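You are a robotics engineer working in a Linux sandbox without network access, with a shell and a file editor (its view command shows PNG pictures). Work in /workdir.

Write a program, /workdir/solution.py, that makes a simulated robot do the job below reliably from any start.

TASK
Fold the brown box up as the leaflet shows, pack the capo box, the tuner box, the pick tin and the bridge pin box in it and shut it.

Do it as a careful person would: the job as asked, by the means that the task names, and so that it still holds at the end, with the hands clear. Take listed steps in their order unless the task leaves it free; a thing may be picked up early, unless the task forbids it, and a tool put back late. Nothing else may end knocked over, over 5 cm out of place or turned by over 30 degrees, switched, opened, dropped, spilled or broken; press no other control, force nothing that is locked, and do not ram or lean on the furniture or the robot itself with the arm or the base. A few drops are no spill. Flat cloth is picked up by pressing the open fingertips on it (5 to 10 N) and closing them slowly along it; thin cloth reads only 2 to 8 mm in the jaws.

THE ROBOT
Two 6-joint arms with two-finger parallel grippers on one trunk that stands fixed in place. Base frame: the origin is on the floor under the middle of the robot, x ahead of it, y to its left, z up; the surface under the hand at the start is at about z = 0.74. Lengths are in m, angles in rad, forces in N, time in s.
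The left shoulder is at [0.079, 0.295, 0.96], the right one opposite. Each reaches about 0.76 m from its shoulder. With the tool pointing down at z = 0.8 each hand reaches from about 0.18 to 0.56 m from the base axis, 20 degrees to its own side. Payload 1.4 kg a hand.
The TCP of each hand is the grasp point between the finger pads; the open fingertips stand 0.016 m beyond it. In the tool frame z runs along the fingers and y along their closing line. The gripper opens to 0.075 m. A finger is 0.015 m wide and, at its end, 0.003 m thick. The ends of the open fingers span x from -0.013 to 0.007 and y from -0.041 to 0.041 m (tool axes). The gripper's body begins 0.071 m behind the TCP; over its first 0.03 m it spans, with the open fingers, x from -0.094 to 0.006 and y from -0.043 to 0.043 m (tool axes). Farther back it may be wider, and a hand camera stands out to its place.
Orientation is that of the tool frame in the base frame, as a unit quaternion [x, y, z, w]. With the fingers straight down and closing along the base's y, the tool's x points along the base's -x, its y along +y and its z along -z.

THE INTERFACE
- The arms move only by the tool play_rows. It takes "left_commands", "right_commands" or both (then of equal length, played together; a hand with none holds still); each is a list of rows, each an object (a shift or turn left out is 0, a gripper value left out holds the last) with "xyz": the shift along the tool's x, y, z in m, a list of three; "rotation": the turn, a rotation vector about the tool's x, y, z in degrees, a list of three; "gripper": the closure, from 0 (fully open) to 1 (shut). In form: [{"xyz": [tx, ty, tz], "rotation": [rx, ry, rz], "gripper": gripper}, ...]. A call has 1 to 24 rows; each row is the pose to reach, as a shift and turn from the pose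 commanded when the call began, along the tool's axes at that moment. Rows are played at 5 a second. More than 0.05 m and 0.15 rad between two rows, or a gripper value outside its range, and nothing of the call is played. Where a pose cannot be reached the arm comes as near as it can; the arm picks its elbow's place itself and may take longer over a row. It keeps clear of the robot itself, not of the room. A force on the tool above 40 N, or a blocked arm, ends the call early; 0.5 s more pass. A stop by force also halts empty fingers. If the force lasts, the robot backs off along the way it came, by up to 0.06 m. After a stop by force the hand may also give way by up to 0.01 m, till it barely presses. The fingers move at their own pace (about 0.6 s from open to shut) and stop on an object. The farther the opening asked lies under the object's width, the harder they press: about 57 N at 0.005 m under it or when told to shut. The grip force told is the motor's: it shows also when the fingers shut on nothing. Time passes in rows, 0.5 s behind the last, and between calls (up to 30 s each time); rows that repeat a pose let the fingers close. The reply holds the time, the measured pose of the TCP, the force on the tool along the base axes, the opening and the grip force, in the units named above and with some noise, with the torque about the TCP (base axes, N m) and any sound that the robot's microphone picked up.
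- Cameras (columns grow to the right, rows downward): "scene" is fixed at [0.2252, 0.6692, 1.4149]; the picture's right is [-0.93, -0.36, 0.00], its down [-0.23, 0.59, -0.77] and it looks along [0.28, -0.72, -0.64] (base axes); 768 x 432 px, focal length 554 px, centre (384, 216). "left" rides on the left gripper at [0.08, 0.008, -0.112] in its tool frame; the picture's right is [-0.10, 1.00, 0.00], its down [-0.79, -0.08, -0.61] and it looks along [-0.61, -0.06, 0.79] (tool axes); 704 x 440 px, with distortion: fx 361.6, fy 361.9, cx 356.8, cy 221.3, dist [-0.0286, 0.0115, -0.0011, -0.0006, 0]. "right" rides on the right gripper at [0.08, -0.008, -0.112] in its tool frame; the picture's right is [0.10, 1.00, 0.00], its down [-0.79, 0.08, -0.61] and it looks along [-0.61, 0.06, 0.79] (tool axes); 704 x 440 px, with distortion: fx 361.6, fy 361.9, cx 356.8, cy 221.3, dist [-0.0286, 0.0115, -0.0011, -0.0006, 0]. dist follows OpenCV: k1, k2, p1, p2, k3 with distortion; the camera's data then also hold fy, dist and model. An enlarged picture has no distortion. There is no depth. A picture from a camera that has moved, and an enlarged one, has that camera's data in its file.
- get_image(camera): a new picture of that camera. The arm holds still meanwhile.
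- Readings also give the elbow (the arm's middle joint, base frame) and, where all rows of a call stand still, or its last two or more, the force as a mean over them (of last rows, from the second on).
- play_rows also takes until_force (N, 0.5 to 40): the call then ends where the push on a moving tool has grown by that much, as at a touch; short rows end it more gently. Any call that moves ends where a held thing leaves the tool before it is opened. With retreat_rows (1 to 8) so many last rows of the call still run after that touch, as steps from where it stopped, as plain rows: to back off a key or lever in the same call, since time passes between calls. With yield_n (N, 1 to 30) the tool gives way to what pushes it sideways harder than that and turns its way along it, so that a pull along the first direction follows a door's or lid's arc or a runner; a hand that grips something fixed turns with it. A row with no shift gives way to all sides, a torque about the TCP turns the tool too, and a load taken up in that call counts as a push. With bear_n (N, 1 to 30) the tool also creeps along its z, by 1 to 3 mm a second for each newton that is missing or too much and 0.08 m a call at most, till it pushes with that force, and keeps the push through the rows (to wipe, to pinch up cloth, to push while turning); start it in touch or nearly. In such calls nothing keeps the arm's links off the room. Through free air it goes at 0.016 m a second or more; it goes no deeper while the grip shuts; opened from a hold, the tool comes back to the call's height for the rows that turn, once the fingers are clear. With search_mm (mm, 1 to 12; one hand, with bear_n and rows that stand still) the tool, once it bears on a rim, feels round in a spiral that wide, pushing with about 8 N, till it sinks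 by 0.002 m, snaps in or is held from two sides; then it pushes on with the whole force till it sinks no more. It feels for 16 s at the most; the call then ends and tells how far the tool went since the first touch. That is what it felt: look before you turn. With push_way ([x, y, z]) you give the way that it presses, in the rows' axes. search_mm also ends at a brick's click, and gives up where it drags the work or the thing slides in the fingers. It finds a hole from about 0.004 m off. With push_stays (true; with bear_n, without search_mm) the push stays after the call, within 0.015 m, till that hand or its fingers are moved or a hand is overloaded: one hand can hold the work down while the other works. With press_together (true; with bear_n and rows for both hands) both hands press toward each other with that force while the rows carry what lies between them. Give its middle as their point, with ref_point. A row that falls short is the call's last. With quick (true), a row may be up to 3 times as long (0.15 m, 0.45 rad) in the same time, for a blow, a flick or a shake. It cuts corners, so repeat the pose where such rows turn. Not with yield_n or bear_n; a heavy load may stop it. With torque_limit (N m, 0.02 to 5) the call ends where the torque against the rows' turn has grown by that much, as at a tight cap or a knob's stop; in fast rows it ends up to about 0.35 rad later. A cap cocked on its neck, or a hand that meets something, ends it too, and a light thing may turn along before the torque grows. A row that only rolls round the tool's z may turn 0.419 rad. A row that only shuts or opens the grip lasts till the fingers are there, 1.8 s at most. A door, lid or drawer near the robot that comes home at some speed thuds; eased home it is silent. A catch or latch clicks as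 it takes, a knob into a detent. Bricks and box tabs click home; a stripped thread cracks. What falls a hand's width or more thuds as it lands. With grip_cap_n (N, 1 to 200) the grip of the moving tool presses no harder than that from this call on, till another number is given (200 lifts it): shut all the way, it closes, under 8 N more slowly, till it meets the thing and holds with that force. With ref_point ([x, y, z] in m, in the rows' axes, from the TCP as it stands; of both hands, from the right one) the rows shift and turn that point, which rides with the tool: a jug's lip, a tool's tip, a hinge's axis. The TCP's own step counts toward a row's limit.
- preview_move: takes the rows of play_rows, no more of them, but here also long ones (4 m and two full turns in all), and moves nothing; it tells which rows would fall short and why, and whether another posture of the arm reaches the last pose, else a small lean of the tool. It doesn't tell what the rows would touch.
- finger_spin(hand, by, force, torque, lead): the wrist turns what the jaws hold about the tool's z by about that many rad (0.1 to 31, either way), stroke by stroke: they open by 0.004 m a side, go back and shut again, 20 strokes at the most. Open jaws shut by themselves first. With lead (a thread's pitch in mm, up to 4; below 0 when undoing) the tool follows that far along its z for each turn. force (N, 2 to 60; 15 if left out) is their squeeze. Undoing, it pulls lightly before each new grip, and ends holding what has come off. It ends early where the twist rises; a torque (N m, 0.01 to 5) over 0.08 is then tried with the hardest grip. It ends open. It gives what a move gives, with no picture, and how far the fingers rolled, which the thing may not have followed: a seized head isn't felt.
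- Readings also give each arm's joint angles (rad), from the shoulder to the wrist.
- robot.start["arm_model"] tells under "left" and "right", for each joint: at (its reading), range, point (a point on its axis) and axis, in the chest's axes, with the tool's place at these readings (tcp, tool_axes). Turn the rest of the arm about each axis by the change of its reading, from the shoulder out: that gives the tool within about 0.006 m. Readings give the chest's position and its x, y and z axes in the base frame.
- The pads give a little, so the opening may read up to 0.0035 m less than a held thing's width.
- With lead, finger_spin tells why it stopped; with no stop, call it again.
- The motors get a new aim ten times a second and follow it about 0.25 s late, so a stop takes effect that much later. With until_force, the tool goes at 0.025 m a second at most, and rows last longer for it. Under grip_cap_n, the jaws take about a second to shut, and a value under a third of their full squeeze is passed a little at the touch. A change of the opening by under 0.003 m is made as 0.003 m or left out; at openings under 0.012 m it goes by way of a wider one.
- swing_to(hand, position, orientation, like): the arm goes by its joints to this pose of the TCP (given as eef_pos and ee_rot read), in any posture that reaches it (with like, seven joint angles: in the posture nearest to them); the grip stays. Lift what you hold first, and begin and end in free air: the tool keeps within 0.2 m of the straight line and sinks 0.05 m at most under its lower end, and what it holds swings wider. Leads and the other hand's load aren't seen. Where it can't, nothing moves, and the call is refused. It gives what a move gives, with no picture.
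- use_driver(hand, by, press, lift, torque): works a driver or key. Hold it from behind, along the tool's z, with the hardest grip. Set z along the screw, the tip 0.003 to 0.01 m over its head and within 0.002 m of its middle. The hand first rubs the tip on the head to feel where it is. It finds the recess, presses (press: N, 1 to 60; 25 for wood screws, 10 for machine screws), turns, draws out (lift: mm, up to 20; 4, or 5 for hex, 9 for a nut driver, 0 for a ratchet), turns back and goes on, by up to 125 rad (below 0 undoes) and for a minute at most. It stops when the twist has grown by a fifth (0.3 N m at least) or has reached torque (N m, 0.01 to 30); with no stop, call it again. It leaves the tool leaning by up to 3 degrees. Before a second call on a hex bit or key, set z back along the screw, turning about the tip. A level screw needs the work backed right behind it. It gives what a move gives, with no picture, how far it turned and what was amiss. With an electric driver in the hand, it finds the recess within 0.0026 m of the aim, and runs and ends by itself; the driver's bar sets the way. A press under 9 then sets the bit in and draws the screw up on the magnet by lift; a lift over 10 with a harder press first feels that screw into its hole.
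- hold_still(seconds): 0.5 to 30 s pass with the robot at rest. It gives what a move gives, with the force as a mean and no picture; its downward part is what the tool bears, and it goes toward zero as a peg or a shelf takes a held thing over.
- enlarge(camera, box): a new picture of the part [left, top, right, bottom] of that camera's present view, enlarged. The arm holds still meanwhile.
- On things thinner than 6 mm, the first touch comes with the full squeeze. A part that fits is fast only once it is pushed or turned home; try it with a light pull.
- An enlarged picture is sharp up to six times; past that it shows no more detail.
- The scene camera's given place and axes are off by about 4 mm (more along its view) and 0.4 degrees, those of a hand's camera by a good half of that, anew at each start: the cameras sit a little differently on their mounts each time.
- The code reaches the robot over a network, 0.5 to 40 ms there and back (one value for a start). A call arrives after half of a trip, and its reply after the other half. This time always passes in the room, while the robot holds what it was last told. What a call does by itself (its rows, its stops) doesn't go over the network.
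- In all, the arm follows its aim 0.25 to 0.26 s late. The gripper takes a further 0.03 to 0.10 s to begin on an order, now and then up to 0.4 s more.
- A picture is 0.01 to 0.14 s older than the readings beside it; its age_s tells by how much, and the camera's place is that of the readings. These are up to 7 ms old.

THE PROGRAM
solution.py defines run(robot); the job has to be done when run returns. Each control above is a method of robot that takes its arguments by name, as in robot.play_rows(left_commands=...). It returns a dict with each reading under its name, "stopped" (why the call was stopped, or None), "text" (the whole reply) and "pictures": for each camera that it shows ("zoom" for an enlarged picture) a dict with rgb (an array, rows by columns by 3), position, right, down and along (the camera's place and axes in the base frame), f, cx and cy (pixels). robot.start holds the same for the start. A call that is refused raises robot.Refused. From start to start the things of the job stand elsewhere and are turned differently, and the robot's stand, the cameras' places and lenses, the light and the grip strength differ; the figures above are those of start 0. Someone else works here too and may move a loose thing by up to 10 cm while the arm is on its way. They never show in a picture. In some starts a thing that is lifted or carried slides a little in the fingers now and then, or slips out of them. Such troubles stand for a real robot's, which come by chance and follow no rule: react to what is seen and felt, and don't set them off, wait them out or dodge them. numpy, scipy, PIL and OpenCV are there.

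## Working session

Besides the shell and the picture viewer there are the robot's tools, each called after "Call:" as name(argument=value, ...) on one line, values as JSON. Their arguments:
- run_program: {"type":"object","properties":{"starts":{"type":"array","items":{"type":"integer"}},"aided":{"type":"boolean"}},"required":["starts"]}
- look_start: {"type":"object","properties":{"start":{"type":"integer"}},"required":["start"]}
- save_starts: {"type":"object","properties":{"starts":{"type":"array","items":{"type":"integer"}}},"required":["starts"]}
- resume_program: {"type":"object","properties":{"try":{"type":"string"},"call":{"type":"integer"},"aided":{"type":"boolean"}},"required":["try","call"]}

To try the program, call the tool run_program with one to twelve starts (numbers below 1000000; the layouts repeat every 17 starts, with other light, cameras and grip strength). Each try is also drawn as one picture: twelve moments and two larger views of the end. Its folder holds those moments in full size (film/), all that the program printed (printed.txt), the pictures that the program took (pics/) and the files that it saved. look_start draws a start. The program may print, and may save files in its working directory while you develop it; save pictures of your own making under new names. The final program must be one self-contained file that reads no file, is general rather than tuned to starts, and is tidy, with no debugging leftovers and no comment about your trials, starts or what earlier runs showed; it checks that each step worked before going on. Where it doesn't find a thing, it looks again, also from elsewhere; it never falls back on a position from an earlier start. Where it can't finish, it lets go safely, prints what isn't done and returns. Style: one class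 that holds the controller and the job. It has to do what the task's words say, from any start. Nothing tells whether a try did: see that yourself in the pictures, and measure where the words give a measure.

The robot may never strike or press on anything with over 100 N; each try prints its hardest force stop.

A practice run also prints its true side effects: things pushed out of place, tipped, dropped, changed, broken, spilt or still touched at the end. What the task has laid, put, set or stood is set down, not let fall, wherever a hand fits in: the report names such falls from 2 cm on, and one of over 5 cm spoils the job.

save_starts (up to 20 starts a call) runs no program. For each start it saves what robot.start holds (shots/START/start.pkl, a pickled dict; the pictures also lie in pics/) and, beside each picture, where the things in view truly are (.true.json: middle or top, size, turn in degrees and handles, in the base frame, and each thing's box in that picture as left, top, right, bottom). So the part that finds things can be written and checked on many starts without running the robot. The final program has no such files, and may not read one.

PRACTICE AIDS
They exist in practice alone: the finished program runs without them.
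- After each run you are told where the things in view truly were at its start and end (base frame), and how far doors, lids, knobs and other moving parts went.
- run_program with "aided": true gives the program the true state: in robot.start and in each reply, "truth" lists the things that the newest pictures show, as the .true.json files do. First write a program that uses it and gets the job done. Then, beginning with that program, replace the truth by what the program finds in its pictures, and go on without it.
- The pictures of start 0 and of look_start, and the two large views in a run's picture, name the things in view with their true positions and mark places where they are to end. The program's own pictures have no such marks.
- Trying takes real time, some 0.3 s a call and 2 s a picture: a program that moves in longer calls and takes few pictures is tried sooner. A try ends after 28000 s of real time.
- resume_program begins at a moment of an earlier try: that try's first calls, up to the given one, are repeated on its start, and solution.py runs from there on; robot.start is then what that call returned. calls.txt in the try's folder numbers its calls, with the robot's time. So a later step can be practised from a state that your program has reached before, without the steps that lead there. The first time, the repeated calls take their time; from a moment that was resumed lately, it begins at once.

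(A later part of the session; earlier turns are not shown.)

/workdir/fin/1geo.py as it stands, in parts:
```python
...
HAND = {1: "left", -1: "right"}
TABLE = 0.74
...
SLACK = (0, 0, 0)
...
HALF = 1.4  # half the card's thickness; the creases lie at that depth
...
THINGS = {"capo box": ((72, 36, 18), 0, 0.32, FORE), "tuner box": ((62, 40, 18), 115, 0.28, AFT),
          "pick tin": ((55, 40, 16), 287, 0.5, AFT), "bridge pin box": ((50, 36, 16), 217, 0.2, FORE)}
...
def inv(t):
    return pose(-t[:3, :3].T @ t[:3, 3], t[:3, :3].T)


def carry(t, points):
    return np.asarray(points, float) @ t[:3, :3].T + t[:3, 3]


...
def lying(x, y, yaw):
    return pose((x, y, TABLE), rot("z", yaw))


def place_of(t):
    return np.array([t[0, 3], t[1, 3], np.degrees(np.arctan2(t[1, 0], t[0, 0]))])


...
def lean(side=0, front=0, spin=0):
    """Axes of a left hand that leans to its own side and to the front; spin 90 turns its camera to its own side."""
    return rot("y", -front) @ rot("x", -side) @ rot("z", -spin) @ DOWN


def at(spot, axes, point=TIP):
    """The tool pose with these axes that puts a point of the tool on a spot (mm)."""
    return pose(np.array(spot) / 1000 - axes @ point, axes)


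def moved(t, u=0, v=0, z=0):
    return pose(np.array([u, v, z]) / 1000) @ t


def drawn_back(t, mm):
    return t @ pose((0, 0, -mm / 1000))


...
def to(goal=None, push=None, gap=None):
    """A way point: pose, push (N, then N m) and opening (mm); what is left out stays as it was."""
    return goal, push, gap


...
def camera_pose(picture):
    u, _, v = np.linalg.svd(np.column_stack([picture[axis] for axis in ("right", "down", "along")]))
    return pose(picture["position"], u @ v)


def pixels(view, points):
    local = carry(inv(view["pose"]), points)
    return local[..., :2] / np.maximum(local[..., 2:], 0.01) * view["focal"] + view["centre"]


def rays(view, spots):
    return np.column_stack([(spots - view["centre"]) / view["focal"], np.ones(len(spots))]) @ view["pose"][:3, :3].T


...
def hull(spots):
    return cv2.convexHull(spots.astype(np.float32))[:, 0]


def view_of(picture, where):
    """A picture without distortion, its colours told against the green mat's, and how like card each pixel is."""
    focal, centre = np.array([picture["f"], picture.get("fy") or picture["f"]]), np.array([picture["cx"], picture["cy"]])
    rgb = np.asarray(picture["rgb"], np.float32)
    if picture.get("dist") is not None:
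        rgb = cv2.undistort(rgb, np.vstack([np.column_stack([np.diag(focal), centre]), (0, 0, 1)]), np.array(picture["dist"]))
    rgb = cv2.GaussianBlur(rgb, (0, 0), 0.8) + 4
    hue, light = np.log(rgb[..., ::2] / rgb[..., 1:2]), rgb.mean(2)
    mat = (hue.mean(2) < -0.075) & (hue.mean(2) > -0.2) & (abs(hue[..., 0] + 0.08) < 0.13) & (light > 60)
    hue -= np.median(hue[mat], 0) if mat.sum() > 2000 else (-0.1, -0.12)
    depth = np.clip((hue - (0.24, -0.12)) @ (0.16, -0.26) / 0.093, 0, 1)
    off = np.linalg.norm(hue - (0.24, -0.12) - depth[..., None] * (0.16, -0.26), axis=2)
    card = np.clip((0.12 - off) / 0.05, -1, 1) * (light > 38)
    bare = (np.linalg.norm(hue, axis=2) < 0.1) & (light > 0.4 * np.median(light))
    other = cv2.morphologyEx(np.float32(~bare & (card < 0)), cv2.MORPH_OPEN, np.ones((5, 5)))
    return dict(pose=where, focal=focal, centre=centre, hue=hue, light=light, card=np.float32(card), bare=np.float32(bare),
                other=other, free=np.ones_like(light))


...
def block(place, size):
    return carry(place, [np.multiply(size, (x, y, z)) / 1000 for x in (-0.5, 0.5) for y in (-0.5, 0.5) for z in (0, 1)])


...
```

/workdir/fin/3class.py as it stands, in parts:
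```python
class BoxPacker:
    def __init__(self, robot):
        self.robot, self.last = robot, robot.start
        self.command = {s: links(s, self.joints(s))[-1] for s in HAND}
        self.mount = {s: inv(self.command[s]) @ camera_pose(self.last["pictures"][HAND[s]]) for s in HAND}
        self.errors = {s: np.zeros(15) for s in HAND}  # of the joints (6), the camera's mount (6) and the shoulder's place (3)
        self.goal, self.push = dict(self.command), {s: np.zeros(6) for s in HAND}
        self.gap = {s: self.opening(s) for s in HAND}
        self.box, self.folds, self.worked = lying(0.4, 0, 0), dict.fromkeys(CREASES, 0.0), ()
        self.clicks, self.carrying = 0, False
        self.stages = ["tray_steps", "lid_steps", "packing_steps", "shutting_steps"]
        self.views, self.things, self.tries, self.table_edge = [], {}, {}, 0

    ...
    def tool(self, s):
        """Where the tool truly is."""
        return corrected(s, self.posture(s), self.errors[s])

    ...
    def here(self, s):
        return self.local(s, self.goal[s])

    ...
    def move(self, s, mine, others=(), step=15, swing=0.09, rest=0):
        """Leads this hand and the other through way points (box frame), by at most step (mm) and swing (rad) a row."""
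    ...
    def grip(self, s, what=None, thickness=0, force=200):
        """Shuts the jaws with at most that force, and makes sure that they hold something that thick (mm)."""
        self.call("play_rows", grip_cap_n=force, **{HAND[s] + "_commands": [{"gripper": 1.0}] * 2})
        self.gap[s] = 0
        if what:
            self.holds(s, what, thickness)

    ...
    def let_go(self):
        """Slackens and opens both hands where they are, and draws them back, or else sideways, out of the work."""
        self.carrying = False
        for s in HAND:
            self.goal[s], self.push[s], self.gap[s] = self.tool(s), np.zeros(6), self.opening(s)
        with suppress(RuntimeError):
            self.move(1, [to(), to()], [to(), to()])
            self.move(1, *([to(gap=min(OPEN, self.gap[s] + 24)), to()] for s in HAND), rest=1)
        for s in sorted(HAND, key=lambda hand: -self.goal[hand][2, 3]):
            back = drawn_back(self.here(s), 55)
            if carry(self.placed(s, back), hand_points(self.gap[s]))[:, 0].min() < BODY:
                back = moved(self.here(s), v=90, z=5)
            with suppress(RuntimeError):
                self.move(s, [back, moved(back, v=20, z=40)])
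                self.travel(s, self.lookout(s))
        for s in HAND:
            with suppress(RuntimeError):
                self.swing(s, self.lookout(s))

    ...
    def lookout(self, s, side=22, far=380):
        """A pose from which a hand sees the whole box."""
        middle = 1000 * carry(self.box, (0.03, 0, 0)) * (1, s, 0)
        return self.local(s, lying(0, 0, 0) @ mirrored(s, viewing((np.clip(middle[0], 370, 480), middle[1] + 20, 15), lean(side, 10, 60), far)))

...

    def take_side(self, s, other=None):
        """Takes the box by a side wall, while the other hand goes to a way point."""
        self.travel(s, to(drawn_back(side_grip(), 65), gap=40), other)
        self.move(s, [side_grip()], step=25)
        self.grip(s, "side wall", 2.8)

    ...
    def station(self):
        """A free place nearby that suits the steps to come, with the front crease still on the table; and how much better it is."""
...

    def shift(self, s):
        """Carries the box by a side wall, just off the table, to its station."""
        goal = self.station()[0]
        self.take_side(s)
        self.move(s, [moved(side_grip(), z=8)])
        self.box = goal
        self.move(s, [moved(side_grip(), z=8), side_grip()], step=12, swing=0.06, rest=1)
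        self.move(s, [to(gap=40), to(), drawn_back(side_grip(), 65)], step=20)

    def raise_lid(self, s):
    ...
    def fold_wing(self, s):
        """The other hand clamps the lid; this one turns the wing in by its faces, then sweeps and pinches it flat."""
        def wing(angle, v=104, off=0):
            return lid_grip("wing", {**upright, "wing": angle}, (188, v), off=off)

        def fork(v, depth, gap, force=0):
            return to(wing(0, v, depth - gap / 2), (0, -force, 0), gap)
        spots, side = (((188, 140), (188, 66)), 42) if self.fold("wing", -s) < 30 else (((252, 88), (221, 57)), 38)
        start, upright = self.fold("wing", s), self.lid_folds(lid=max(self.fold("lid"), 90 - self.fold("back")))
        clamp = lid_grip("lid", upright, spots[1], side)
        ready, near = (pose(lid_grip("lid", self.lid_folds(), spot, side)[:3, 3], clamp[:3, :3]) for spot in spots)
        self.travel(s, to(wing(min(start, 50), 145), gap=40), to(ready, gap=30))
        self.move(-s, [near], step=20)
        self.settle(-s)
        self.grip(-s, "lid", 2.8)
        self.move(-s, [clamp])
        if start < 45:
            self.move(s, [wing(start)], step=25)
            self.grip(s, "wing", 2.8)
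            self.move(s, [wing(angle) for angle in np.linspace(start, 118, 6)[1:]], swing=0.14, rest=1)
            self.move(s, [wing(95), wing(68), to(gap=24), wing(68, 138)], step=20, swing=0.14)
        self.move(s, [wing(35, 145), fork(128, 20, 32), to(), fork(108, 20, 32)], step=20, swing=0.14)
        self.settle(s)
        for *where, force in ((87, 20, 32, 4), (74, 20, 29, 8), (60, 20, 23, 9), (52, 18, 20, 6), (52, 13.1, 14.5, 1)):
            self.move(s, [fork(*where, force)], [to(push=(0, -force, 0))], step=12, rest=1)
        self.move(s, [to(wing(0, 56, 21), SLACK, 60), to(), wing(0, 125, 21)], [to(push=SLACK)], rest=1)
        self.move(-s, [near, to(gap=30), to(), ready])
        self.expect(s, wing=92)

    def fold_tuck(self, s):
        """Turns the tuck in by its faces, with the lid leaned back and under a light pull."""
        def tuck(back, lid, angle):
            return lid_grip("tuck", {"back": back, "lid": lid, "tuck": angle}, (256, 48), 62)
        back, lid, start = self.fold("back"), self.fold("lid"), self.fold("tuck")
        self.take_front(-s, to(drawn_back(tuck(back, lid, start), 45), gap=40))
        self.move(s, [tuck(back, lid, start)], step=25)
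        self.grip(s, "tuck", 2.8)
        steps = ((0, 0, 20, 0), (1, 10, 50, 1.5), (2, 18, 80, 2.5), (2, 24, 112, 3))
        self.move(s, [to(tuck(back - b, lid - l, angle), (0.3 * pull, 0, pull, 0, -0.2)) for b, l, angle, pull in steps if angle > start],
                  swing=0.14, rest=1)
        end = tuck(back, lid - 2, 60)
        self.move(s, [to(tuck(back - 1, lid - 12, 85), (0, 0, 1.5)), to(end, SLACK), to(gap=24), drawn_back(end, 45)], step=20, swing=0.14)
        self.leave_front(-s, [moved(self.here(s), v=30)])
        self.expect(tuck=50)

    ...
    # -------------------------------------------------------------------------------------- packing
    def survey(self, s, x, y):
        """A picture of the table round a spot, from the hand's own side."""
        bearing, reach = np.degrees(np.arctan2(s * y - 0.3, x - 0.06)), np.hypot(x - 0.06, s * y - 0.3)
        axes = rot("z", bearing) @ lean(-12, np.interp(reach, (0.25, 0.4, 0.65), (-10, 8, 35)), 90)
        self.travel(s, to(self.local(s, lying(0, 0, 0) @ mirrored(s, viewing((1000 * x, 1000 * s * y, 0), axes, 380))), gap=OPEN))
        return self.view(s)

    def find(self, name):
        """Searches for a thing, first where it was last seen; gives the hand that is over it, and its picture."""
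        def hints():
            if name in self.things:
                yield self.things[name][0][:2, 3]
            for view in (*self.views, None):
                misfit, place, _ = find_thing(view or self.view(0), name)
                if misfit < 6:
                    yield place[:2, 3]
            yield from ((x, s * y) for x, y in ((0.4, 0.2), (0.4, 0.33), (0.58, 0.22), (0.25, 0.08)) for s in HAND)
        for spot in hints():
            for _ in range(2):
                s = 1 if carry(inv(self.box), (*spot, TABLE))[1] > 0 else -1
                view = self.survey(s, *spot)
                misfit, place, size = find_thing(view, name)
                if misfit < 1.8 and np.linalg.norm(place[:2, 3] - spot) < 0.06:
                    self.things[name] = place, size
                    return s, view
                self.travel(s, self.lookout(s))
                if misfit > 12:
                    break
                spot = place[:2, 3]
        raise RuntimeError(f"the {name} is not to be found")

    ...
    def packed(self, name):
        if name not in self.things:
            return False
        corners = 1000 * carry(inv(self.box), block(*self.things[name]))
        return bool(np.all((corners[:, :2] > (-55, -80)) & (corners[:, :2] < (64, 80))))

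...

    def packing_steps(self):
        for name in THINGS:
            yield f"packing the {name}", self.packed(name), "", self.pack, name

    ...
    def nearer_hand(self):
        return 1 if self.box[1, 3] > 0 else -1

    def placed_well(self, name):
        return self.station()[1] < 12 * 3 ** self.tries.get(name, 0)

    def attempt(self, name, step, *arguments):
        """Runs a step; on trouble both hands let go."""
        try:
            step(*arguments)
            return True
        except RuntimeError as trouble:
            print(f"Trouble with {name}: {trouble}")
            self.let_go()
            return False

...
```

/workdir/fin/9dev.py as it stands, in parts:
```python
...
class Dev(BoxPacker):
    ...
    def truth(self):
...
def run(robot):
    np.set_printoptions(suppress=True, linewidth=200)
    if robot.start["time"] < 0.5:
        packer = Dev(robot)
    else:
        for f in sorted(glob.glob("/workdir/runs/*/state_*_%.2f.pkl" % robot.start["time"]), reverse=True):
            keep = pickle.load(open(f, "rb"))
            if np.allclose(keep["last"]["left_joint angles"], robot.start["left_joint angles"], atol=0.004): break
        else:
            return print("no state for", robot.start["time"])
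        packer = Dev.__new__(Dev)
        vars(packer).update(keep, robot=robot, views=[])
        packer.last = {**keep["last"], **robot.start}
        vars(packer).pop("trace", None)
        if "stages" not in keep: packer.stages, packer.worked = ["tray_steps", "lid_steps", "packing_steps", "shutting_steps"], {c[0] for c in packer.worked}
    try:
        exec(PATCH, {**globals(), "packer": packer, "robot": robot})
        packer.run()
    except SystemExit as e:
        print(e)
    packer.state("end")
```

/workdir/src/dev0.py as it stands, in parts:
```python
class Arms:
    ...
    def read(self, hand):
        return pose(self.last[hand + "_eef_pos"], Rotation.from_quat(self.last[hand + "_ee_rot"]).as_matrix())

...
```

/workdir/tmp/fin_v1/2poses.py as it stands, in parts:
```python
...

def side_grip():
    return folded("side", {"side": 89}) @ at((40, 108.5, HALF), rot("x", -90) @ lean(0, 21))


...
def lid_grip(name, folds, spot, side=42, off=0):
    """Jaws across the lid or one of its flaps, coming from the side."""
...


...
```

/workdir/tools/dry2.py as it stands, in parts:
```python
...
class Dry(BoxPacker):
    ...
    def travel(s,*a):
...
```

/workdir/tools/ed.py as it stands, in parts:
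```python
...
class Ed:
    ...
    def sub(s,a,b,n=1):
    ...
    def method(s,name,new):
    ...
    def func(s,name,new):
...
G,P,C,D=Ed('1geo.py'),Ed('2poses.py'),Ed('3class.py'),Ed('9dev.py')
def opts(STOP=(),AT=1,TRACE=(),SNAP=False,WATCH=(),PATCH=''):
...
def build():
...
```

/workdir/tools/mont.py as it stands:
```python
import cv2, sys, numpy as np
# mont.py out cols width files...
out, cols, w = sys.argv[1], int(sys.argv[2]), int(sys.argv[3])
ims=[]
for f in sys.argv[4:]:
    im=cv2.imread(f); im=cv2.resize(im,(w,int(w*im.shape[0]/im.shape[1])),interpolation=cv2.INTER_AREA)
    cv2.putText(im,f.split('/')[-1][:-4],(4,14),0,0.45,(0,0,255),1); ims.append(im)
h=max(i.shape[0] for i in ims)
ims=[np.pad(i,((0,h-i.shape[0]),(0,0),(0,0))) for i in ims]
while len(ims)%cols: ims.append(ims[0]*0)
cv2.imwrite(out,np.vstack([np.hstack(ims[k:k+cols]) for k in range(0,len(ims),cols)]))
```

```bash
cd /workdir && python3 - <<'E'
import sys; sys.path.insert(0,'tools')
from ed import *
C.sub('''        def wing(angle, v=104, off=0):
            return lid_grip("wing", {**upright, "wing": angle}, (188, v), off=off)
''','''        def wing(angle, v=104, off=0):
            return lid_grip("wing", {**upright, "wing": angle}, (188, v), np.interp(angle, (35, 100), (42, 62)) if not off else 42, off)
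''')
C.sub('''            self.move(s, [wing(angle) for angle in np.linspace(start, 118, 6)[1:]], swing=0.14, rest=1)
''','''            self.move(s, [wing(angle) for angle in np.linspace(start, 118, 6)[1:]], swing=0.14, rest=1)
''')
C.sub('np.interp(angle, (35, 100), (42, 62)) if not off else 42, off)','42 if off else 60, off)')
C.sub('''        for s in sorted(HAND, key=lambda hand: -self.goal[hand][2, 3]):
            back = drawn_back(self.here(s), 55)
''','''        stuck = sorted(HAND, key=lambda hand: -self.goal[hand][2, 3])
        for s in [s for s in stuck * 2]:
            if s not in stuck:
                continue
            self.goal[s] = self.tool(s)
            back = drawn_back(self.here(s), 55)
''')
C.sub('''                self.travel(s, self.lookout(s))
        for s in HAND:
            with suppress''','''                self.travel(s, self.lookout(s))
                stuck.remove(s)
        for s in HAND:
            with suppress''')
C.sub('[s for s in stuck * 2]','stuck * 2')
C.method('shift','''    def shift(self, s):
        """Carries the box by a side wall, just off the table, to its station."""
        goal = self.station()[0]
        self.take_side(s, u=0)
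        self.move(s, [moved(side_grip(0), z=8)])
        self.box = goal
        self.move(s, [moved(side_grip(0), z=8), side_grip(0)], step=12, swing=0.06, rest=1)
        self.move(s, [to(gap=40), to(), drawn_back(side_grip(0), 65)], step=20)
''')
C.method('take_side','''    def take_side(self, s, other=None, u=40):
        """Takes the box by a side wall, while the other hand goes to a way point."""
        self.travel(s, to(drawn_back(side_grip(u), 65), gap=40), other)
        self.move(s, [side_grip(u)], step=25)
        self.grip(s, "side wall", 2.8)
''')
P.sub('def side_grip():','def side_grip(u=40):'); P.sub('at((40, 108.5, HALF)','at((u, 108.5, HALF)')
build()
E
python3 tools/dry2.py one 0.39 0 0 wing1 wing2
```

```text
wing1 t=30 reach 0.340 fold_wing:1106 -1 [ 0.32  0.74  1.37  0.76  0.88 -1.15]; j6 0.582 fold_wing:1105 1; arms 0.042 fold_wing:1113; plate 0.090 fold_wing:1114 1; hit 0.040 look:52 1 ('wing', 1); low 0.070 fold_wing:1105 1;
wing2 t=30 reach 0.198 fold_wing:1120 -1 [ 0.3   0.7   1.14  1.07  0.94 -1.2 ]; j6 0.582 fold_wing:1105 1; arms 0.025 fold_wing:1113; plate 0.090 fold_wing:1114 1; hit 0.040 look:52 1 ('wing', 1); low 0.070 fold_wing:1105 1;
```

Call:
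resume_program(try="078_start1", call=219, aided=true)

```text
start 1: the program ran to its end; ended at 464 s after 42 calls; force stops 0; side effects: none; picture: runs/081_start1/film.png
truly, at the start (base frame, m): brown box middle [0.463, 0.014, 0.741], turned -99.0 degrees; capo box middle [0.412, 0.232, 0.749], turned -27.0 degrees; brown box inside top [0.465, 0.014, 0.743], turned -99.0 degrees; tuner box middle [0.37, -0.255, 0.749], turned 92.0 degrees; pick tin middle [0.611, 0.182, 0.748], turned -154.0 degrees; bridge pin box middle [0.57, -0.189, 0.748], turned -2.0 degrees; brown box left front ear middle [0.386, 0.136, 0.741], turned to -0.0 degrees (shut 90.0, open 0.0); brown box inner wall middle [0.321, 0.035, 0.741], turned to 0.0 degrees (shut 90.0, open 0.0); brown box wall top middle [0.347, 0.031, 0.741], turned to -0.0 degrees (shut 90.0, open 0.0); brown box front wall middle [0.372, 0.028, 0.741], turned to -0.0 degrees (shut 90.0, open 0.0); brown box left side middle [0.479, 0.122, 0.741], turned to 0.0 degrees (shut 90.0, open 0.0); patch lead middle [0.353, -0.45, 0.743]; power lead middle [0.353, -0.538, 0.743]; power lead middle [0.353, -0.362, 0.743]; brown box right front ear middle [0.353, -0.08, 0.741], turned to -0.0 degrees (shut 90.0, open 0.0); patch plug middle [0.47, -0.471, 0.747], turned -90.0 degrees
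truly, at the end (base frame, m): brown box middle [0.41, -0.009, 0.741], turned -93.0 degrees; capo box middle [0.412, 0.232, 0.749], turned -27.0 degrees; brown box inside top [0.412, -0.009, 0.743], turned -93.0 degrees; tuner box middle [0.37, -0.255, 0.749], turned 92.0 degrees; pick tin middle [0.611, 0.182, 0.748], turned -154.0 degrees; bridge pin box middle [0.57, -0.189, 0.748], turned -2.0 degrees; brown box right lid wing middle [0.501, -0.096, 0.84], turned to 88.8 degrees (shut 90.0, open 0.0); brown box right side middle [0.406, -0.095, 0.764], turned to 89.6 degrees (shut 90.0, open 0.0); brown box left lid wing middle [0.509, 0.069, 0.84], turned to 88.6 degrees (shut 90.0, open 0.0); brown box left side middle [0.415, 0.078, 0.764], turned to 88.9 degrees (shut 90.0, open 0.0); brown box left front ear middle [0.348, 0.053, 0.765], turned to 89.6 degrees (shut 90.0, open 0.0); brown box right front ear middle [0.342, -0.063, 0.764], turned to 89.6 degrees (shut 90.0, open 0.0); brown box wall top middle [0.345, -0.005, 0.787], turned to 76.0 degrees (shut 90.0, open 0.0); brown box lid flap middle [0.518, -0.014, 0.912], turned to 48.1 degrees (shut 90.0, open 0.0); brown box inner wall middle [0.348, -0.006, 0.766], turned to 102.8 degrees (shut 90.0, open 0.0); brown box front wall middle [0.341, -0.005, 0.764], turned to 89.6 degrees (shut 90.0, open 0.0)
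truly, parts that move: brown box left front ear turns from 90 (shut) to 0 (open) degrees: -0 at the start, -0 to 90 on the way, 89.6 at the end; brown box inner wall turns from 90 (shut) to 0 (open) degrees: 0 at the start, 0 to 103.1 on the way, 102.8 at the end; brown box wall top turns from 90 (shut) to 0 (open) degrees: -0 at the start, -0 to 78.5 on the way, 76 at the end; brown box front wall turns from 90 (shut) to 0 (open) degrees: -0 at the start, -0 to 90.5 on the way, 89.6 at the end; brown box left side turns from 90 (shut) to 0 (open) degrees: 0 at the start, 0 to 88.9 on the way, 88.9 at the end; brown box right front ear turns from 90 (shut) to 0 (open) degrees: -0 at the start, -0 to 90 on the way, 89.6 at the end; brown box left lid wing turns from 90 (shut) to 0 (open) degrees: 88.5 at the start, 88.5 to 88.6 on the way, 88.6 at the end; brown box right lid wing turns from 90 (shut) to 0 (open) degrees: 0.8 at the start, -1.2 to 163.6 on the way, 88.8 at the end
.] gap 2.2 | r tip [ 92.  44. 117.] err [-1. -8. 11.] gap 20.3
  fold_wing:1118 c244 t=434 box 394 -11 z745 yaw -2 tilt 2 Rwing=164 lid=43 Lwing=88 back=48
         l tip [102.  49. 144.] err [ 0. -8.  5.] gap 2.2 | r tip [ 96.  45. 114.] err [ 0. -7.  8.] gap 13.4
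  fold_wing:1119 c245 t=436 box 394 -9 z744 yaw -2 tilt 1 Rwing=89 Lwing=88 lid=44 back=47
         l tip [103.  50. 143.] err [ 1. -7.  4.] gap 2.2 | r tip [ 81. 122. 104.] err [ 0. -3. -2.] gap 59.6
  fold_wing:1120 c246 t=438 box 397 -8 z741 yaw -2 tilt 0 Rwing=89 Lwing=88 lid=41 back=44
         l tip [123.  86. 165.] err [ 1. -2. -4.] gap 30.5 | r tip [ 81. 122. 104.] err [ 1. -3. -2.] gap 59.6
look[246] t=441 cpu 0.7 box 397 -13 -1.8 off 0 -5 0 front=88 top=82(78) inner=106 back=45 lid=40 tuck=-3(1) Lside=92 Rside=93(90) Lfear=87(90) Rfear=87 Lbear=86 Rbear=85 Lwing=98(88) Rwing=94(89)
== the tuck (1,)
  travel:724 c250 t=444 box 397 -8 z741 yaw -2 tilt 0 Lwing=88 lid=41
         l tip [117.  88. 195.] err [ 1.  0. -1.] gap 40.0 | r tip [-65.  55.  83.] err [1. 0. 1.] gap 40.6
  take_front:1046 c251 t=445 box 397 -8 z741 yaw -2 tilt 0 Lwing=88 lid=41
         l tip [116.  86. 196.] err [-0. -2.  0.] gap 40.0 | r tip [-70.  57.  22.] err [-4.  2.  0.] gap 40.6
  take_front:1048 c253 t=450 box 400 -8 z741 yaw -2 tilt 0 Lwing=88 lid=40
         l tip [116.  86. 196.] err [ 0. -2.  1.] gap 40.0 | r tip [-65.  54.  21.] err [ 1. -1. -1.] gap 8.9
  fold_tuck:1129 c254 t=450 box 400 -8 z741 yaw -1 tilt 0 Lwing=88 lid=40
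         l tip [104.  42. 172.] err [-9. -6. -3.] gap 40.0 | r tip [-65.  55.  21.] err [ 1. -0. -1.] gap 8.9
  fold_tuck:1132 c256 t=455 box 411 -9 z743 yaw -3 tilt 1 tuck=94 Lwing=88 lid=54
         l tip [146.  37. 144.] err [ -4. -11.   1.] gap 2.0 | r tip [-57.  54.  22.] err [ 9. -1. -0.] gap 8.9
  fold_tuck:1135 c257 t=458 box 411 -9 z742 yaw -3 tilt 1 Lwing=89 tuck=48 lid=41
         l tip [ 87.  85. 181.] err [ 2. -3.  0.] gap 24.0 | r tip [-57.  54.  21.] err [ 9. -1. -1.] gap 8.9
  leave_front:1051 c258 t=461 box 410 -9 z741 yaw -3 tilt 0 Lwing=89 tuck=48 lid=40
         l tip [ 86. 114. 179.] err [ 0. -3. -2.] gap 24.0 | r tip [-61.  53.  80.] err [ 5. -2. -2.] gap 40.2
look[258] t=464 cpu 0.6 box 410 -14 -3.2 off -0 -5 -0 front=87 top=82(76) inner=106(103) back=44 lid=39 tuck=49 Lside=92 Rside=93(90) Lfear=86(90) Rfear=87 Lbear=85 Rbear=85 Lwing=98(89) Rwing=95(89)
stop before packing the capo box
end c261 t=464 box 410 -9 z741 yaw -3 tilt 0 Rwing=89 Lwing=89 tuck=48
```

```bash
cd /workdir && python3 - <<'E'
import sys; sys.path.insert(0,'tools')
from ed import *
C.sub('''        self.move(s, [to(tuck(back - b, lid - l, angle), (0.3 * pull, 0, pull, 0, -0.2)) for b, l, angle, pull in steps if angle > start],
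                  swing=0.14, rest=1)
''','''        steps = [(tuck(back - b, lid - l, angle), pull) for b, l, angle, pull in steps if angle > start]
        self.move(s, [to(t, (0.3 * pull, 0, pull, 0, -0.2)) for t, pull in steps], [to(push=(-pull, 0, -8)) for _, pull in steps], swing=0.14, rest=1)
''')
C.sub('''to(end, SLACK), to(gap=24), drawn_back(end, 45)], step=20, swing=0.14)
''','''to(end, SLACK), to(gap=24), drawn_back(end, 45)],
                  [to(push=(-1, 0, -8)), to(push=(0, 0, -8))], step=20, swing=0.14)
''')
C.sub('''    def packing_steps(self):
''','''    def packing_steps(self):
        yield "placing the open box", self.things or self.placed_well("placing the open box"), "", self.shift, self.nearer_hand()
''')
D.sub('''    def attempt(self''','''    def find(self, name):
        s, view = super().find(name)
        T, p = self.truth().get(name), self.things[name]
        print("   found", HAND[s], (place_of(p[0]) * (1000, 1000, 1)).round(0), p[1], "true", None if T is None else (T * (1000, 1000, 1000, 1, 1)).round(0))
        return s, view

    def plan(self, s, name, views):
        merit, hold, width, slot = result = super().plan(s, name, views)
        if hold is not None: print("   plan %.2f" % merit, "width", width, "tool z", hold[:3, 2].round(2), "slot", (place_of(inv(self.box) @ slot) * (1000, 1000, 1)).round(0), "z %.0f" % (1000 * (slot[2, 3] - TABLE)))
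        return result

    def inspect(self, s):
        super().inspect(s)
        T = self.truth()
        for name in THINGS:
            if name in self.things or name in T:
                est = (place_of(inv(self.box) @ self.things[name][0]) * (1000, 1000, 1)).round(0) if name in self.things else None
                true = None
                if name in T and "box" in T:
                    true = np.r_[1000 * carry(inv(lying(*T["box"][[0, 1, 3]])), T[name][:3]), (T[name][3] - T["box"][3]) % 180, T[name][4]].round(0)
                if self.packed(name) or (true is not None and abs(true[1]) < 90): print("   inspect", name, est, self.packed(name), "true", true)

    def attempt(self''')
opts({"packing":3,"shutting":1},1,(),False,())
build()
E
```

```text
(no output)
```

Call:
resume_program(try="081_start1", call=258, aided=true)

```text
start 1: the program ran to its end; ended at 687 s after 149 calls; force stops 0; side effects: none; picture: runs/082_start1/film.png
truly, at the start (base frame, m): brown box middle [0.463, 0.014, 0.741], turned -99.0 degrees; capo box middle [0.412, 0.232, 0.749], turned -27.0 degrees; brown box inside top [0.465, 0.014, 0.743], turned -99.0 degrees; tuner box middle [0.37, -0.255, 0.749], turned 92.0 degrees; pick tin middle [0.611, 0.182, 0.748], turned -154.0 degrees; bridge pin box middle [0.57, -0.189, 0.748], turned -2.0 degrees; brown box left front ear middle [0.386, 0.136, 0.741], turned to -0.0 degrees (shut 90.0, open 0.0); brown box inner wall middle [0.321, 0.035, 0.741], turned to 0.0 degrees (shut 90.0, open 0.0); brown box wall top middle [0.347, 0.031, 0.741], turned to -0.0 degrees (shut 90.0, open 0.0); brown box front wall middle [0.372, 0.028, 0.741], turned to -0.0 degrees (shut 90.0, open 0.0);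 brown box left side middle [0.479, 0.122, 0.741], turned to 0.0 degrees (shut 90.0, open 0.0); patch lead middle [0.353, -0.45, 0.743]; power lead middle [0.353, -0.538, 0.743]; power lead middle [0.353, -0.362, 0.743]; brown box right front ear middle [0.353, -0.08, 0.741], turned to -0.0 degrees (shut 90.0, open 0.0); patch plug middle [0.47, -0.471, 0.747], turned -90.0 degrees
truly, at the end (base frame, m): brown box middle [0.386, -0.01, 0.741], turned -90.0 degrees; capo box middle [0.358, 0.025, 0.752], turned -90.0 degrees; brown box inside top [0.387, -0.01, 0.743], turned -90.0 degrees; tuner box middle [0.37, -0.255, 0.749], turned 92.0 degrees; pick tin middle [0.611, 0.182, 0.748], turned -154.0 degrees; bridge pin box middle [0.57, -0.189, 0.748], turned -2.0 degrees; brown box right lid wing middle [0.481, -0.093, 0.84], turned to 88.8 degrees (shut 90.0, open 0.0); brown box left lid wing middle [0.482, 0.072, 0.84], turned to 88.5 degrees (shut 90.0, open 0.0); brown box left side middle [0.386, 0.077, 0.764], turned to 88.9 degrees (shut 90.0, open 0.0); brown box right side middle [0.385, -0.096, 0.764], turned to 89.5 degrees (shut 90.0, open 0.0); brown box left front ear middle [0.32, 0.049, 0.765], turned to 89.6 degrees (shut 90.0, open 0.0); brown box right front ear middle [0.319, -0.067, 0.764], turned to 89.6 degrees (shut 90.0, open 0.0); brown box lid flap middle [0.495, -0.011, 0.912], turned to 48.1 degrees (shut 90.0, open 0.0); brown box wall top middle [0.32, -0.009, 0.787], turned to 76.0 degrees (shut 90.0, open 0.0); brown box left back ear middle [0.454, 0.051, 0.764], turned to 85.6 degrees (shut 90.0, open 0.0); brown box right back ear middle [0.453, -0.072, 0.764], turned to 85.5 degrees (shut 90.0, open 0.0)
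truly, parts that move: brown box left front ear turns from 90 (shut) to 0 (open) degrees: -0 at the start, -0 to 89.6 on the way, 89.6 at the end; brown box inner wall turns from 90 (shut) to 0 (open) degrees: 0 at the start, 0 to 103.1 on the way, 102.9 at the end; brown box wall top turns from 90 (shut) to 0 (open) degrees: -0 at the start, -0 to 78.5 on the way, 76 at the end; brown box front wall turns from 90 (shut) to 0 (open) degrees: -0 at the start, -0 to 90.5 on the way, 89.6 at the end; brown box left side turns from 90 (shut) to 0 (open) degrees: 0 at the start, 0 to 88.9 on the way, 88.9 at the end; brown box right front ear turns from 90 (shut) to 0 (open) degrees: -0 at the start, -0 to 89.6 on the way, 89.6 at the end; brown box left lid wing turns from 90 (shut) to 0 (open) degrees: 88.5 at the start, 88.5 to 88.6 on the way, 88.5 at the end; brown box right lid wing turns from 90 (shut) to 0 (open) degrees: 0.8 at the start, -1.2 to 163.6 on the way, 88.8 at the end
look[258] t=464 cpu 0.7 box 410 -14 -3.2 off -0 -5 -0 front=87 top=82(76) inner=106(103) back=44 lid=39 tuck=49 Lside=92 Rside=93(90) Lfear=86(90) Rfear=87 Lbear=86 Rbear=85 Lwing=98(89) Rwing=95(89)
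== placing the open box (-1,)
look[267] t=477 cpu 0.5 box 385 -15 -0.7 off -1 -5 -1 front=85 top=82(76) inner=106 back=44 lid=38 tuck=49 Lside=92(89) Rside=93(90) Lfear=86(90) Rfear=86(90) Lbear=86 Rbear=85 Lwing=98(88) Rwing=95(89)
== packing the capo box ('capo box',)
   found left [411. 228. -27.] (72, 36, 18) true [412. 232. 749. -27.   0.]
   plan 0.30 width 36 tool z [ 0.  0. -1.] slot [-26.  32. -90.] z 3
   inspect capo box [-28.  32.  90.] True true [-28.  35.  12.  90.   0.]
look[290] t=508 cpu 0.5 box 385 -15 -0.5 off -1 -5 -0 front=86 top=81(76) inner=107 back=43 lid=39 tuck=49 Lside=92(89) Rside=93(90) Lfear=87 Rfear=87(90) Lbear=86 Rbear=85 Lwing=98(88) Rwing=95(89)
== packing the tuner box ('tuner box',)
Trouble with packing the tuner box: the tuner box is not to be found
look[350] t=602 cpu 0.5 box 386 -15 -0.5 off -0 -5 -1 front=87 top=80(76) inner=108 back=43 lid=39 tuck=49 Lside=92(89) Rside=93(90) Lfear=87 Rfear=87(90) Lbear=86 Rbear=85 Lwing=98(88) Rwing=93(89)
== packing the tuner box ('tuner box',)
Trouble with packing the tuner box: the tuner box is not to be found
look[404] t=687 cpu 0.6 box 386 -15 -0.7 off -0 -5 -1 front=87 top=80(76) inner=109 back=44 lid=38 tuck=49 Lside=92(89) Rside=93(90) Lfear=86(90) Rfear=86(90) Lbear=86 Rbear=86 Lwing=98(88) Rwing=91
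stop before packing the tuner box
end c407 t=687 box 386 -10 z741 yaw 0 tilt 0 Rwing=89 Lwing=88 Lside=89 Rside=90 Lfear=90 Rfear=90 tuck=48 top=76 Lbear=86 Rbear=86
```

```bash
cd /workdir && ls runs/082_start1/pics/*.png | sed -n 1,30p | xargs -n1 basename | tr '\n' ' '; python3 tools/mont.py tmp/m.png 3 520 $(ls runs/082_start1/pics/*.png | sed -n 9,17p)
```

```text
305_left.png 306_right.png 315_left.png 316_right.png 318_left.png 320_left.png 337_left.png 339_left.png 340_right.png 342_right.png 345_right.png 347_scene.png 349_right.png 352_right.png 355_left.png 358_right.png 361_right.png 364_left.png 368_right.png 371_right.png 374_left.png 377_right.png 380_right.png 383_left.png 387_right.png 390_right.png 401_left.png 402_right.png 403_scene.png 405_right.png 
```

View /workdir/tmp/m.png

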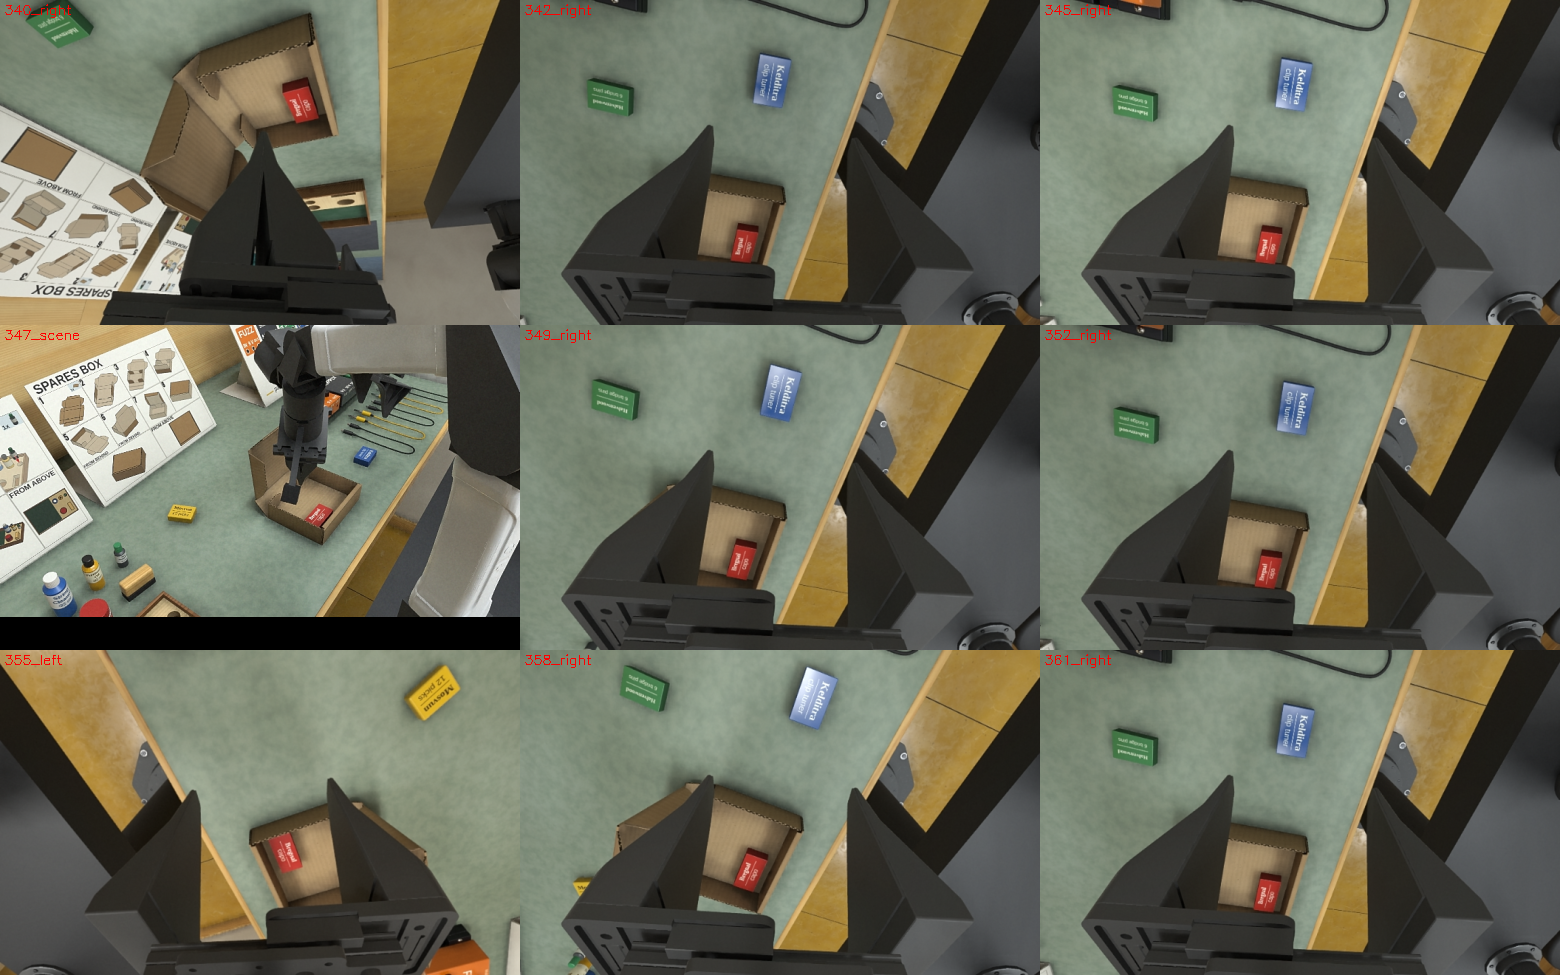

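```bash
cd /workdir && python3 - <<'E'
import sys; sys.path.insert(0,'tools')
from ed import *
G.func('find_thing','''
def patches(view, name):
    """Outlines of the patches in a thing's colour: as it is, and as glare fades it toward white."""
    _, shade, strength, _ = THINGS[name]
    hue, way = view["hue"] @ (1, 1j), np.exp(1j * np.radians(shade))
    colour, white = hue / way, view["white"]
    pure = (colour.real > strength) & (abs(colour.imag) < 0.36 * colour.real)
    faded = (hue - white) * abs(2 * strength * way - white) / (2 * strength * way - white)
    faded = (faded.real > -0.05) & (abs(faded.imag) < 0.06 + 0.25 * faded.real) & (abs(hue) > 0.11)
    for mask in (pure, pure | faded):
        mask = np.uint8(mask & (view["light"] > 12) & (view["free"] > 0))
        mask = cv2.morphologyEx(cv2.morphologyEx(mask, cv2.MORPH_CLOSE, np.ones((3, 3))), cv2.MORPH_OPEN, np.ones((3, 3)))
        for patch in cv2.findContours(mask, cv2.RETR_EXTERNAL, cv2.CHAIN_APPROX_SIMPLE)[0]:
            x, y, width, height = cv2.boundingRect(patch)
            if pure[y:y + height, x:x + width].mean() > 0.05:
                yield hull(patch[:, 0])


def find_thing(view, name):
    """The patch of a picture that is most like a thing: its misfit (mm), its pose, and its size as it lies."""
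    length, width, height = THINGS[name][0]
    ways = np.array([(np.cos(a), np.sin(a)) for a in np.linspace(0, 2 * np.pi, 32, endpoint=False)]).T
    eye, best = view["pose"][:3, 3], (np.inf, None, None)
    for spots in patches(view, name):
        ray = rays(view, (spots.min(0) + spots.max(0))[None] / 2)[0]
        far = (TABLE + 0.01 - eye[2]) / ray[2]
        middle, mm = eye + far * ray, 1000 * far / view["focal"][0]
        if not (far > 0 and 0.1 < middle[0] < 0.8 and abs(middle[1]) < 0.6 and 400 < cv2.contourArea(spots) * mm ** 2 < 6000):
            continue
        for size, doubt in (((length, width, height), 0), ((length, height, width), 0.6)):
            def errors(x):
                over = (spots @ ways).max(0) - (pixels(view, block(lying(*x), size)) @ ways).max(0)
                return (over - np.clip(over.mean(), -1, 2)) * mm
            for yaw in (0, 60, 120):
                fit = least_squares(errors, (*middle[:2], yaw), x_scale=(0.001, 0.001, 2), method="lm", max_nfev=60)
                best = min(best, (doubt + np.sqrt(np.mean(fit.fun ** 2)), lying(*fit.x), size), key=lambda match: match[0])
    return best
''')
G.sub('''    hue -= np.median(hue[mat], 0) if mat.sum() > 2000 else (-0.1, -0.12)
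''','''    green = np.median(hue[mat], 0) if mat.sum() > 2000 else np.array([-0.1, -0.12])
    hue -= green
''')
G.sub('hue=hue, light=light, card','hue=hue, white=-green @ (1, 1j), light=light, card')
E
cat > tools/th2.py <<'E'
import sys,json,glob,numpy as np,cv2
G={}; exec(''.join(open('/workdir/fin/%s.py'%f).read() for f in ('1geo',)),G); globals().update(G)
def load(f):
    p=json.load(open(f[:-4]+'.json')); p=p.get('camera',p) if isinstance(p.get('camera'),dict) else p
    p['rgb']=cv2.imread(f)[...,::-1]
    return view_of(p,camera_pose(p))
if __name__=='__main__':
  for f in sys.argv[1:]:
    v=load(f); out=[]
    for n in THINGS:
        m,p,s=find_thing(v,n); out.append('%-28s'%('-' if p is None else '%.1f (%.0f %.0f %.0f)%s'%(m,*(place_of(p)*(1000,1000,1)),'' if s[1]>30 else 'S')))
    print(f.split('/')[-1][:-4].ljust(10),np.round(v['white'],2),*out)
E
head -c 400 runs/082_start1/pics/342_right.json; echo; python3 tools/th2.py $(ls runs/082_start1/pics/*.png | sed -n 3,24p)
```

```text
{"position": [0.3887, -0.3189, 1.1114], "right": [-0.9804, -0.1841, 0.0707], "down": [-0.1313, 0.877, 0.4624], "along": [-0.1471, 0.444, -0.8839], "f": 361.6, "cx": 356.8, "cy": 221.3, "fy": 361.9, "dist": [-0.0286, 0.0115, -0.0011, -0.0006, 0], "model": "radial", "age_s": 0.045}
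315_left   (0.07+0.16j) -                            2.0 (362 -233 91)            5.1 (617 168 154)            -                           
316_right  (0.1+0.13j) 0.6 (431 264 -35)            -                            -                            0.5 (561 -194 -5)           
318_left   (0.07+0.15j) 0.4 (412 238 -28)            -                            0.7 (606 183 23)             -                           
320_left   (0.07+0.15j) 0.4 (416 231 -29)            -                            3.5 (606 177 20)             8.3 (680 351 6)             
337_left   (0.07+0.15j) 0.4 (361 20 88)              1.2 (364 -253 91)            -                            -                           
339_left   (0.07+0.16j) 4.2 (362 16 86)              2.1 (365 -235 92)            4.3 (616 174 16)             -                           
340_right  (0.1+0.13j) 0.6 (363 43 87)              -                            -                            1.5 (561 -194 -6)           
342_right  (0.1+0.13j) 0.8 (369 35 86)              0.4 (367 -255 90)            -                            0.3 (572 -198 -5)           
345_right  (0.1+0.13j) 0.7 (369 35 86)              0.4 (368 -255 90)            -                            0.3 (572 -198 -6)           
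347_scene  (0.11+0.12j) 4.8 (360 24 89)              0.9 (368 -236 92)            0.7 (606 193 25)             6.7 (618 349 -25)S          
349_right  (0.1+0.13j) 0.8 (366 37 86)              0.4 (366 -253 89)            -                            0.3 (570 -195 -5)           
352_right  (0.1+0.13j) 0.9 (369 36 86)              0.4 (368 -255 90)            -                            0.3 (573 -198 -6)           
355_left   (0.07+0.16j) 2.7 (349 30 90)              -                            0.6 (607 179 23)             -                           
358_right  (0.1+0.13j) 0.6 (364 39 86)              0.4 (365 -251 90)            13.9 (651 187 76)            0.3 (569 -193 -5)           
361_right  (0.1+0.13j) 1.0 (369 35 86)              0.5 (368 -255 90)            -                            0.3 (572 -199 -5)           
364_left   (0.07+0.15j) 6.6 (340 29 89)              -                            4.7 (616 405 -8)S            14.5 (619 340 132)S         
368_right  (0.1+0.13j) 0.9 (373 37 86)              0.5 (373 -254 89)            -                            10.6 (582 -212 29)S         
371_right  (0.1+0.13j) 1.0 (369 34 85)              0.4 (368 -255 90)            -                            0.2 (573 -199 -6)           
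374_left   (0.07+0.16j) -                            -                            0.7 (608 187 24)             -                           
377_right  (0.1+0.13j) 10.3 (559 -303 2)S           0.5 (369 -246 90)            10.2 (645 187 43)            0.5 (574 -188 -5)           
380_right  (0.1+0.13j) 0.8 (370 36 86)              0.4 (368 -255 90)            -                            0.3 (573 -198 -6)           
383_left   (0.07+0.15j) 0.5 (358 24 86)              9.9 (350 -226 54)S           -                            -                           
```

```bash
cd /workdir && python3 - <<'E'
import sys; sys.path.insert(0,'tools')
from ed import *
C.sub('def survey(self, s, x, y):','def survey(self, s, x, y, side):')
C.sub('lean(-12, np.interp(reach','lean(side, np.interp(reach')
C.sub('''            for _ in range(2):
                s = 1 if carry''','''            for side in (-12, 6):
                s = 1 if carry''')
C.sub('self.survey(s, *spot)','self.survey(s, *spot, side)')
opts({"packing":3,"shutting":2},1,("shutting",),True,("back","lid","wing","tuck","bear"))
build()
E
```

```text
(no output)
```

Call:
resume_program(try="082_start1", call=290, aided=true)

```text
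start 1: the program ran to its end; ended at 505 s after 0 calls; force stops 0; side effects: none; picture: runs/083_start1/film.png
truly, at the start (base frame, m): brown box middle [0.463, 0.014, 0.741], turned -99.0 degrees; capo box middle [0.412, 0.232, 0.749], turned -27.0 degrees; brown box inside top [0.465, 0.014, 0.743], turned -99.0 degrees; tuner box middle [0.37, -0.255, 0.749], turned 92.0 degrees; pick tin middle [0.611, 0.182, 0.748], turned -154.0 degrees; bridge pin box middle [0.57, -0.189, 0.748], turned -2.0 degrees; brown box left front ear middle [0.386, 0.136, 0.741], turned to -0.0 degrees (shut 90.0, open 0.0); brown box inner wall middle [0.321, 0.035, 0.741], turned to 0.0 degrees (shut 90.0, open 0.0); brown box wall top middle [0.347, 0.031, 0.741], turned to -0.0 degrees (shut 90.0, open 0.0); brown box front wall middle [0.372, 0.028, 0.741], turned to -0.0 degrees (shut 90.0, open 0.0); brown box left side middle [0.479, 0.122, 0.741], turned to 0.0 degrees (shut 90.0, open 0.0); patch lead middle [0.353, -0.45, 0.743]; power lead middle [0.353, -0.538, 0.743]; power lead middle [0.353, -0.362, 0.743]; brown box right front ear middle [0.353, -0.08, 0.741], turned to -0.0 degrees (shut 90.0, open 0.0); patch plug middle [0.47, -0.471, 0.747], turned -90.0 degrees
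truly, at the end (base frame, m): brown box middle [0.386, -0.01, 0.741], turned -90.0 degrees; capo box middle [0.357, 0.025, 0.752], turned -91.0 degrees; brown box inside top [0.387, -0.01, 0.743], turned -90.0 degrees; tuner box middle [0.37, -0.255, 0.749], turned 92.0 degrees; pick tin middle [0.611, 0.182, 0.748], turned -154.0 degrees; bridge pin box middle [0.57, -0.189, 0.748], turned -2.0 degrees; brown box lid flap middle [0.496, -0.011, 0.912], turned to 48.1 degrees (shut 90.0, open 0.0); brown box wall top middle [0.32, -0.009, 0.787], turned to 76.0 degrees (shut 90.0, open 0.0); brown box left lid wing middle [0.482, 0.072, 0.84], turned to 88.5 degrees (shut 90.0, open 0.0); brown box lid middle [0.498, -0.011, 0.835], turned to 39.8 degrees (shut 90.0, open 0.0); brown box left side middle [0.386, 0.077, 0.764], turned to 88.9 degrees (shut 90.0, open 0.0); brown box inner wall middle [0.323, -0.009, 0.766], turned to 102.9 degrees (shut 90.0, open 0.0); brown box left front ear middle [0.32, 0.049, 0.765], turned to 89.6 degrees (shut 90.0, open 0.0); brown box front wall middle [0.316, -0.009, 0.764], turned to 89.6 degrees (shut 90.0, open 0.0); brown box left back ear middle [0.454, 0.051, 0.764], turned to 85.6 degrees (shut 90.0, open 0.0); brown box right lid wing middle [0.481, -0.093, 0.84], turned to 88.8 degrees (shut 90.0, open 0.0)
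truly, parts that move: brown box left front ear turns from 90 (shut) to 0 (open) degrees: -0 at the start, -0 to 89.6 on the way, 89.6 at the end; brown box inner wall turns from 90 (shut) to 0 (open) degrees: 0 at the start, 0 to 102.9 on the way, 102.9 at the end; brown box wall top turns from 90 (shut) to 0 (open) degrees: -0 at the start, -0 to 76 on the way, 76 at the end; brown box front wall turns from 90 (shut) to 0 (open) degrees: -0 at the start, -0 to 89.6 on the way, 89.6 at the end; brown box left side turns from 90 (shut) to 0 (open) degrees: 0 at the start, 0 to 88.9 on the way, 88.9 at the end; brown box right front ear turns from 90 (shut) to 0 (open) degrees: -0 at the start, -0 to 89.6 on the way, 89.6 at the end; brown box left lid wing turns from 90 (shut) to 0 (open) degrees: 88.6 at the start, 88.5 to 88.6 on the way, 88.5 at the end; brown box right side turns from 90 (shut) to 0 (open) degrees: 89.6 at the start, 89.5 to 89.6 on the way, 89.5 at the end
no state for 504.7
```

```bash
cd /workdir && ls runs/082_start1/state_* ; sed -n '286,292p' runs/082_start1/calls.txt | cut -c1-150; tail -3 runs/083_start1/calls.txt | cut -c1-150
```

```text
runs/082_start1/state_258_460.90.pkl
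runs/082_start1/state_267_474.80.pkl
runs/082_start1/state_290_504.80.pkl
runs/082_start1/state_350_599.90.pkl
runs/082_start1/state_404_685.00.pkl
286 498.4 s play_rows
287 500.3 s play_rows
288 503.6 s play_rows
289 504.8 s play_rows
290 504.8 s get_image
291 507.5 s play_rows
292 507.5 s get_image
288 503.5 s play_rows
289 504.7 s play_rows
290 504.7 s get_image
```

```bash
cd /workdir && python3 - <<'E'
import sys; sys.path.insert(0,'tools')
from ed import *
D.sub('''sorted(glob.glob("/workdir/runs/*/state_*_%.2f.pkl" % robot.start["time"]), reverse=True):
''','''sorted(glob.glob("/workdir/runs/*/state_*.pkl"), reverse=True):
            if abs(float(f.split("_")[-1][:-4]) - robot.start["time"]) > 1.5: continue
''')
D.sub('''robot.start["left_joint angles"], atol=0.004): break''','''robot.start["left_joint angles"], atol=0.012) and np.allclose(keep["last"]["right_joint angles"], robot.start["right_joint angles"], atol=0.012):
                print("state", f[14:]); break''')
build()
E
```

```text
(no output)
```

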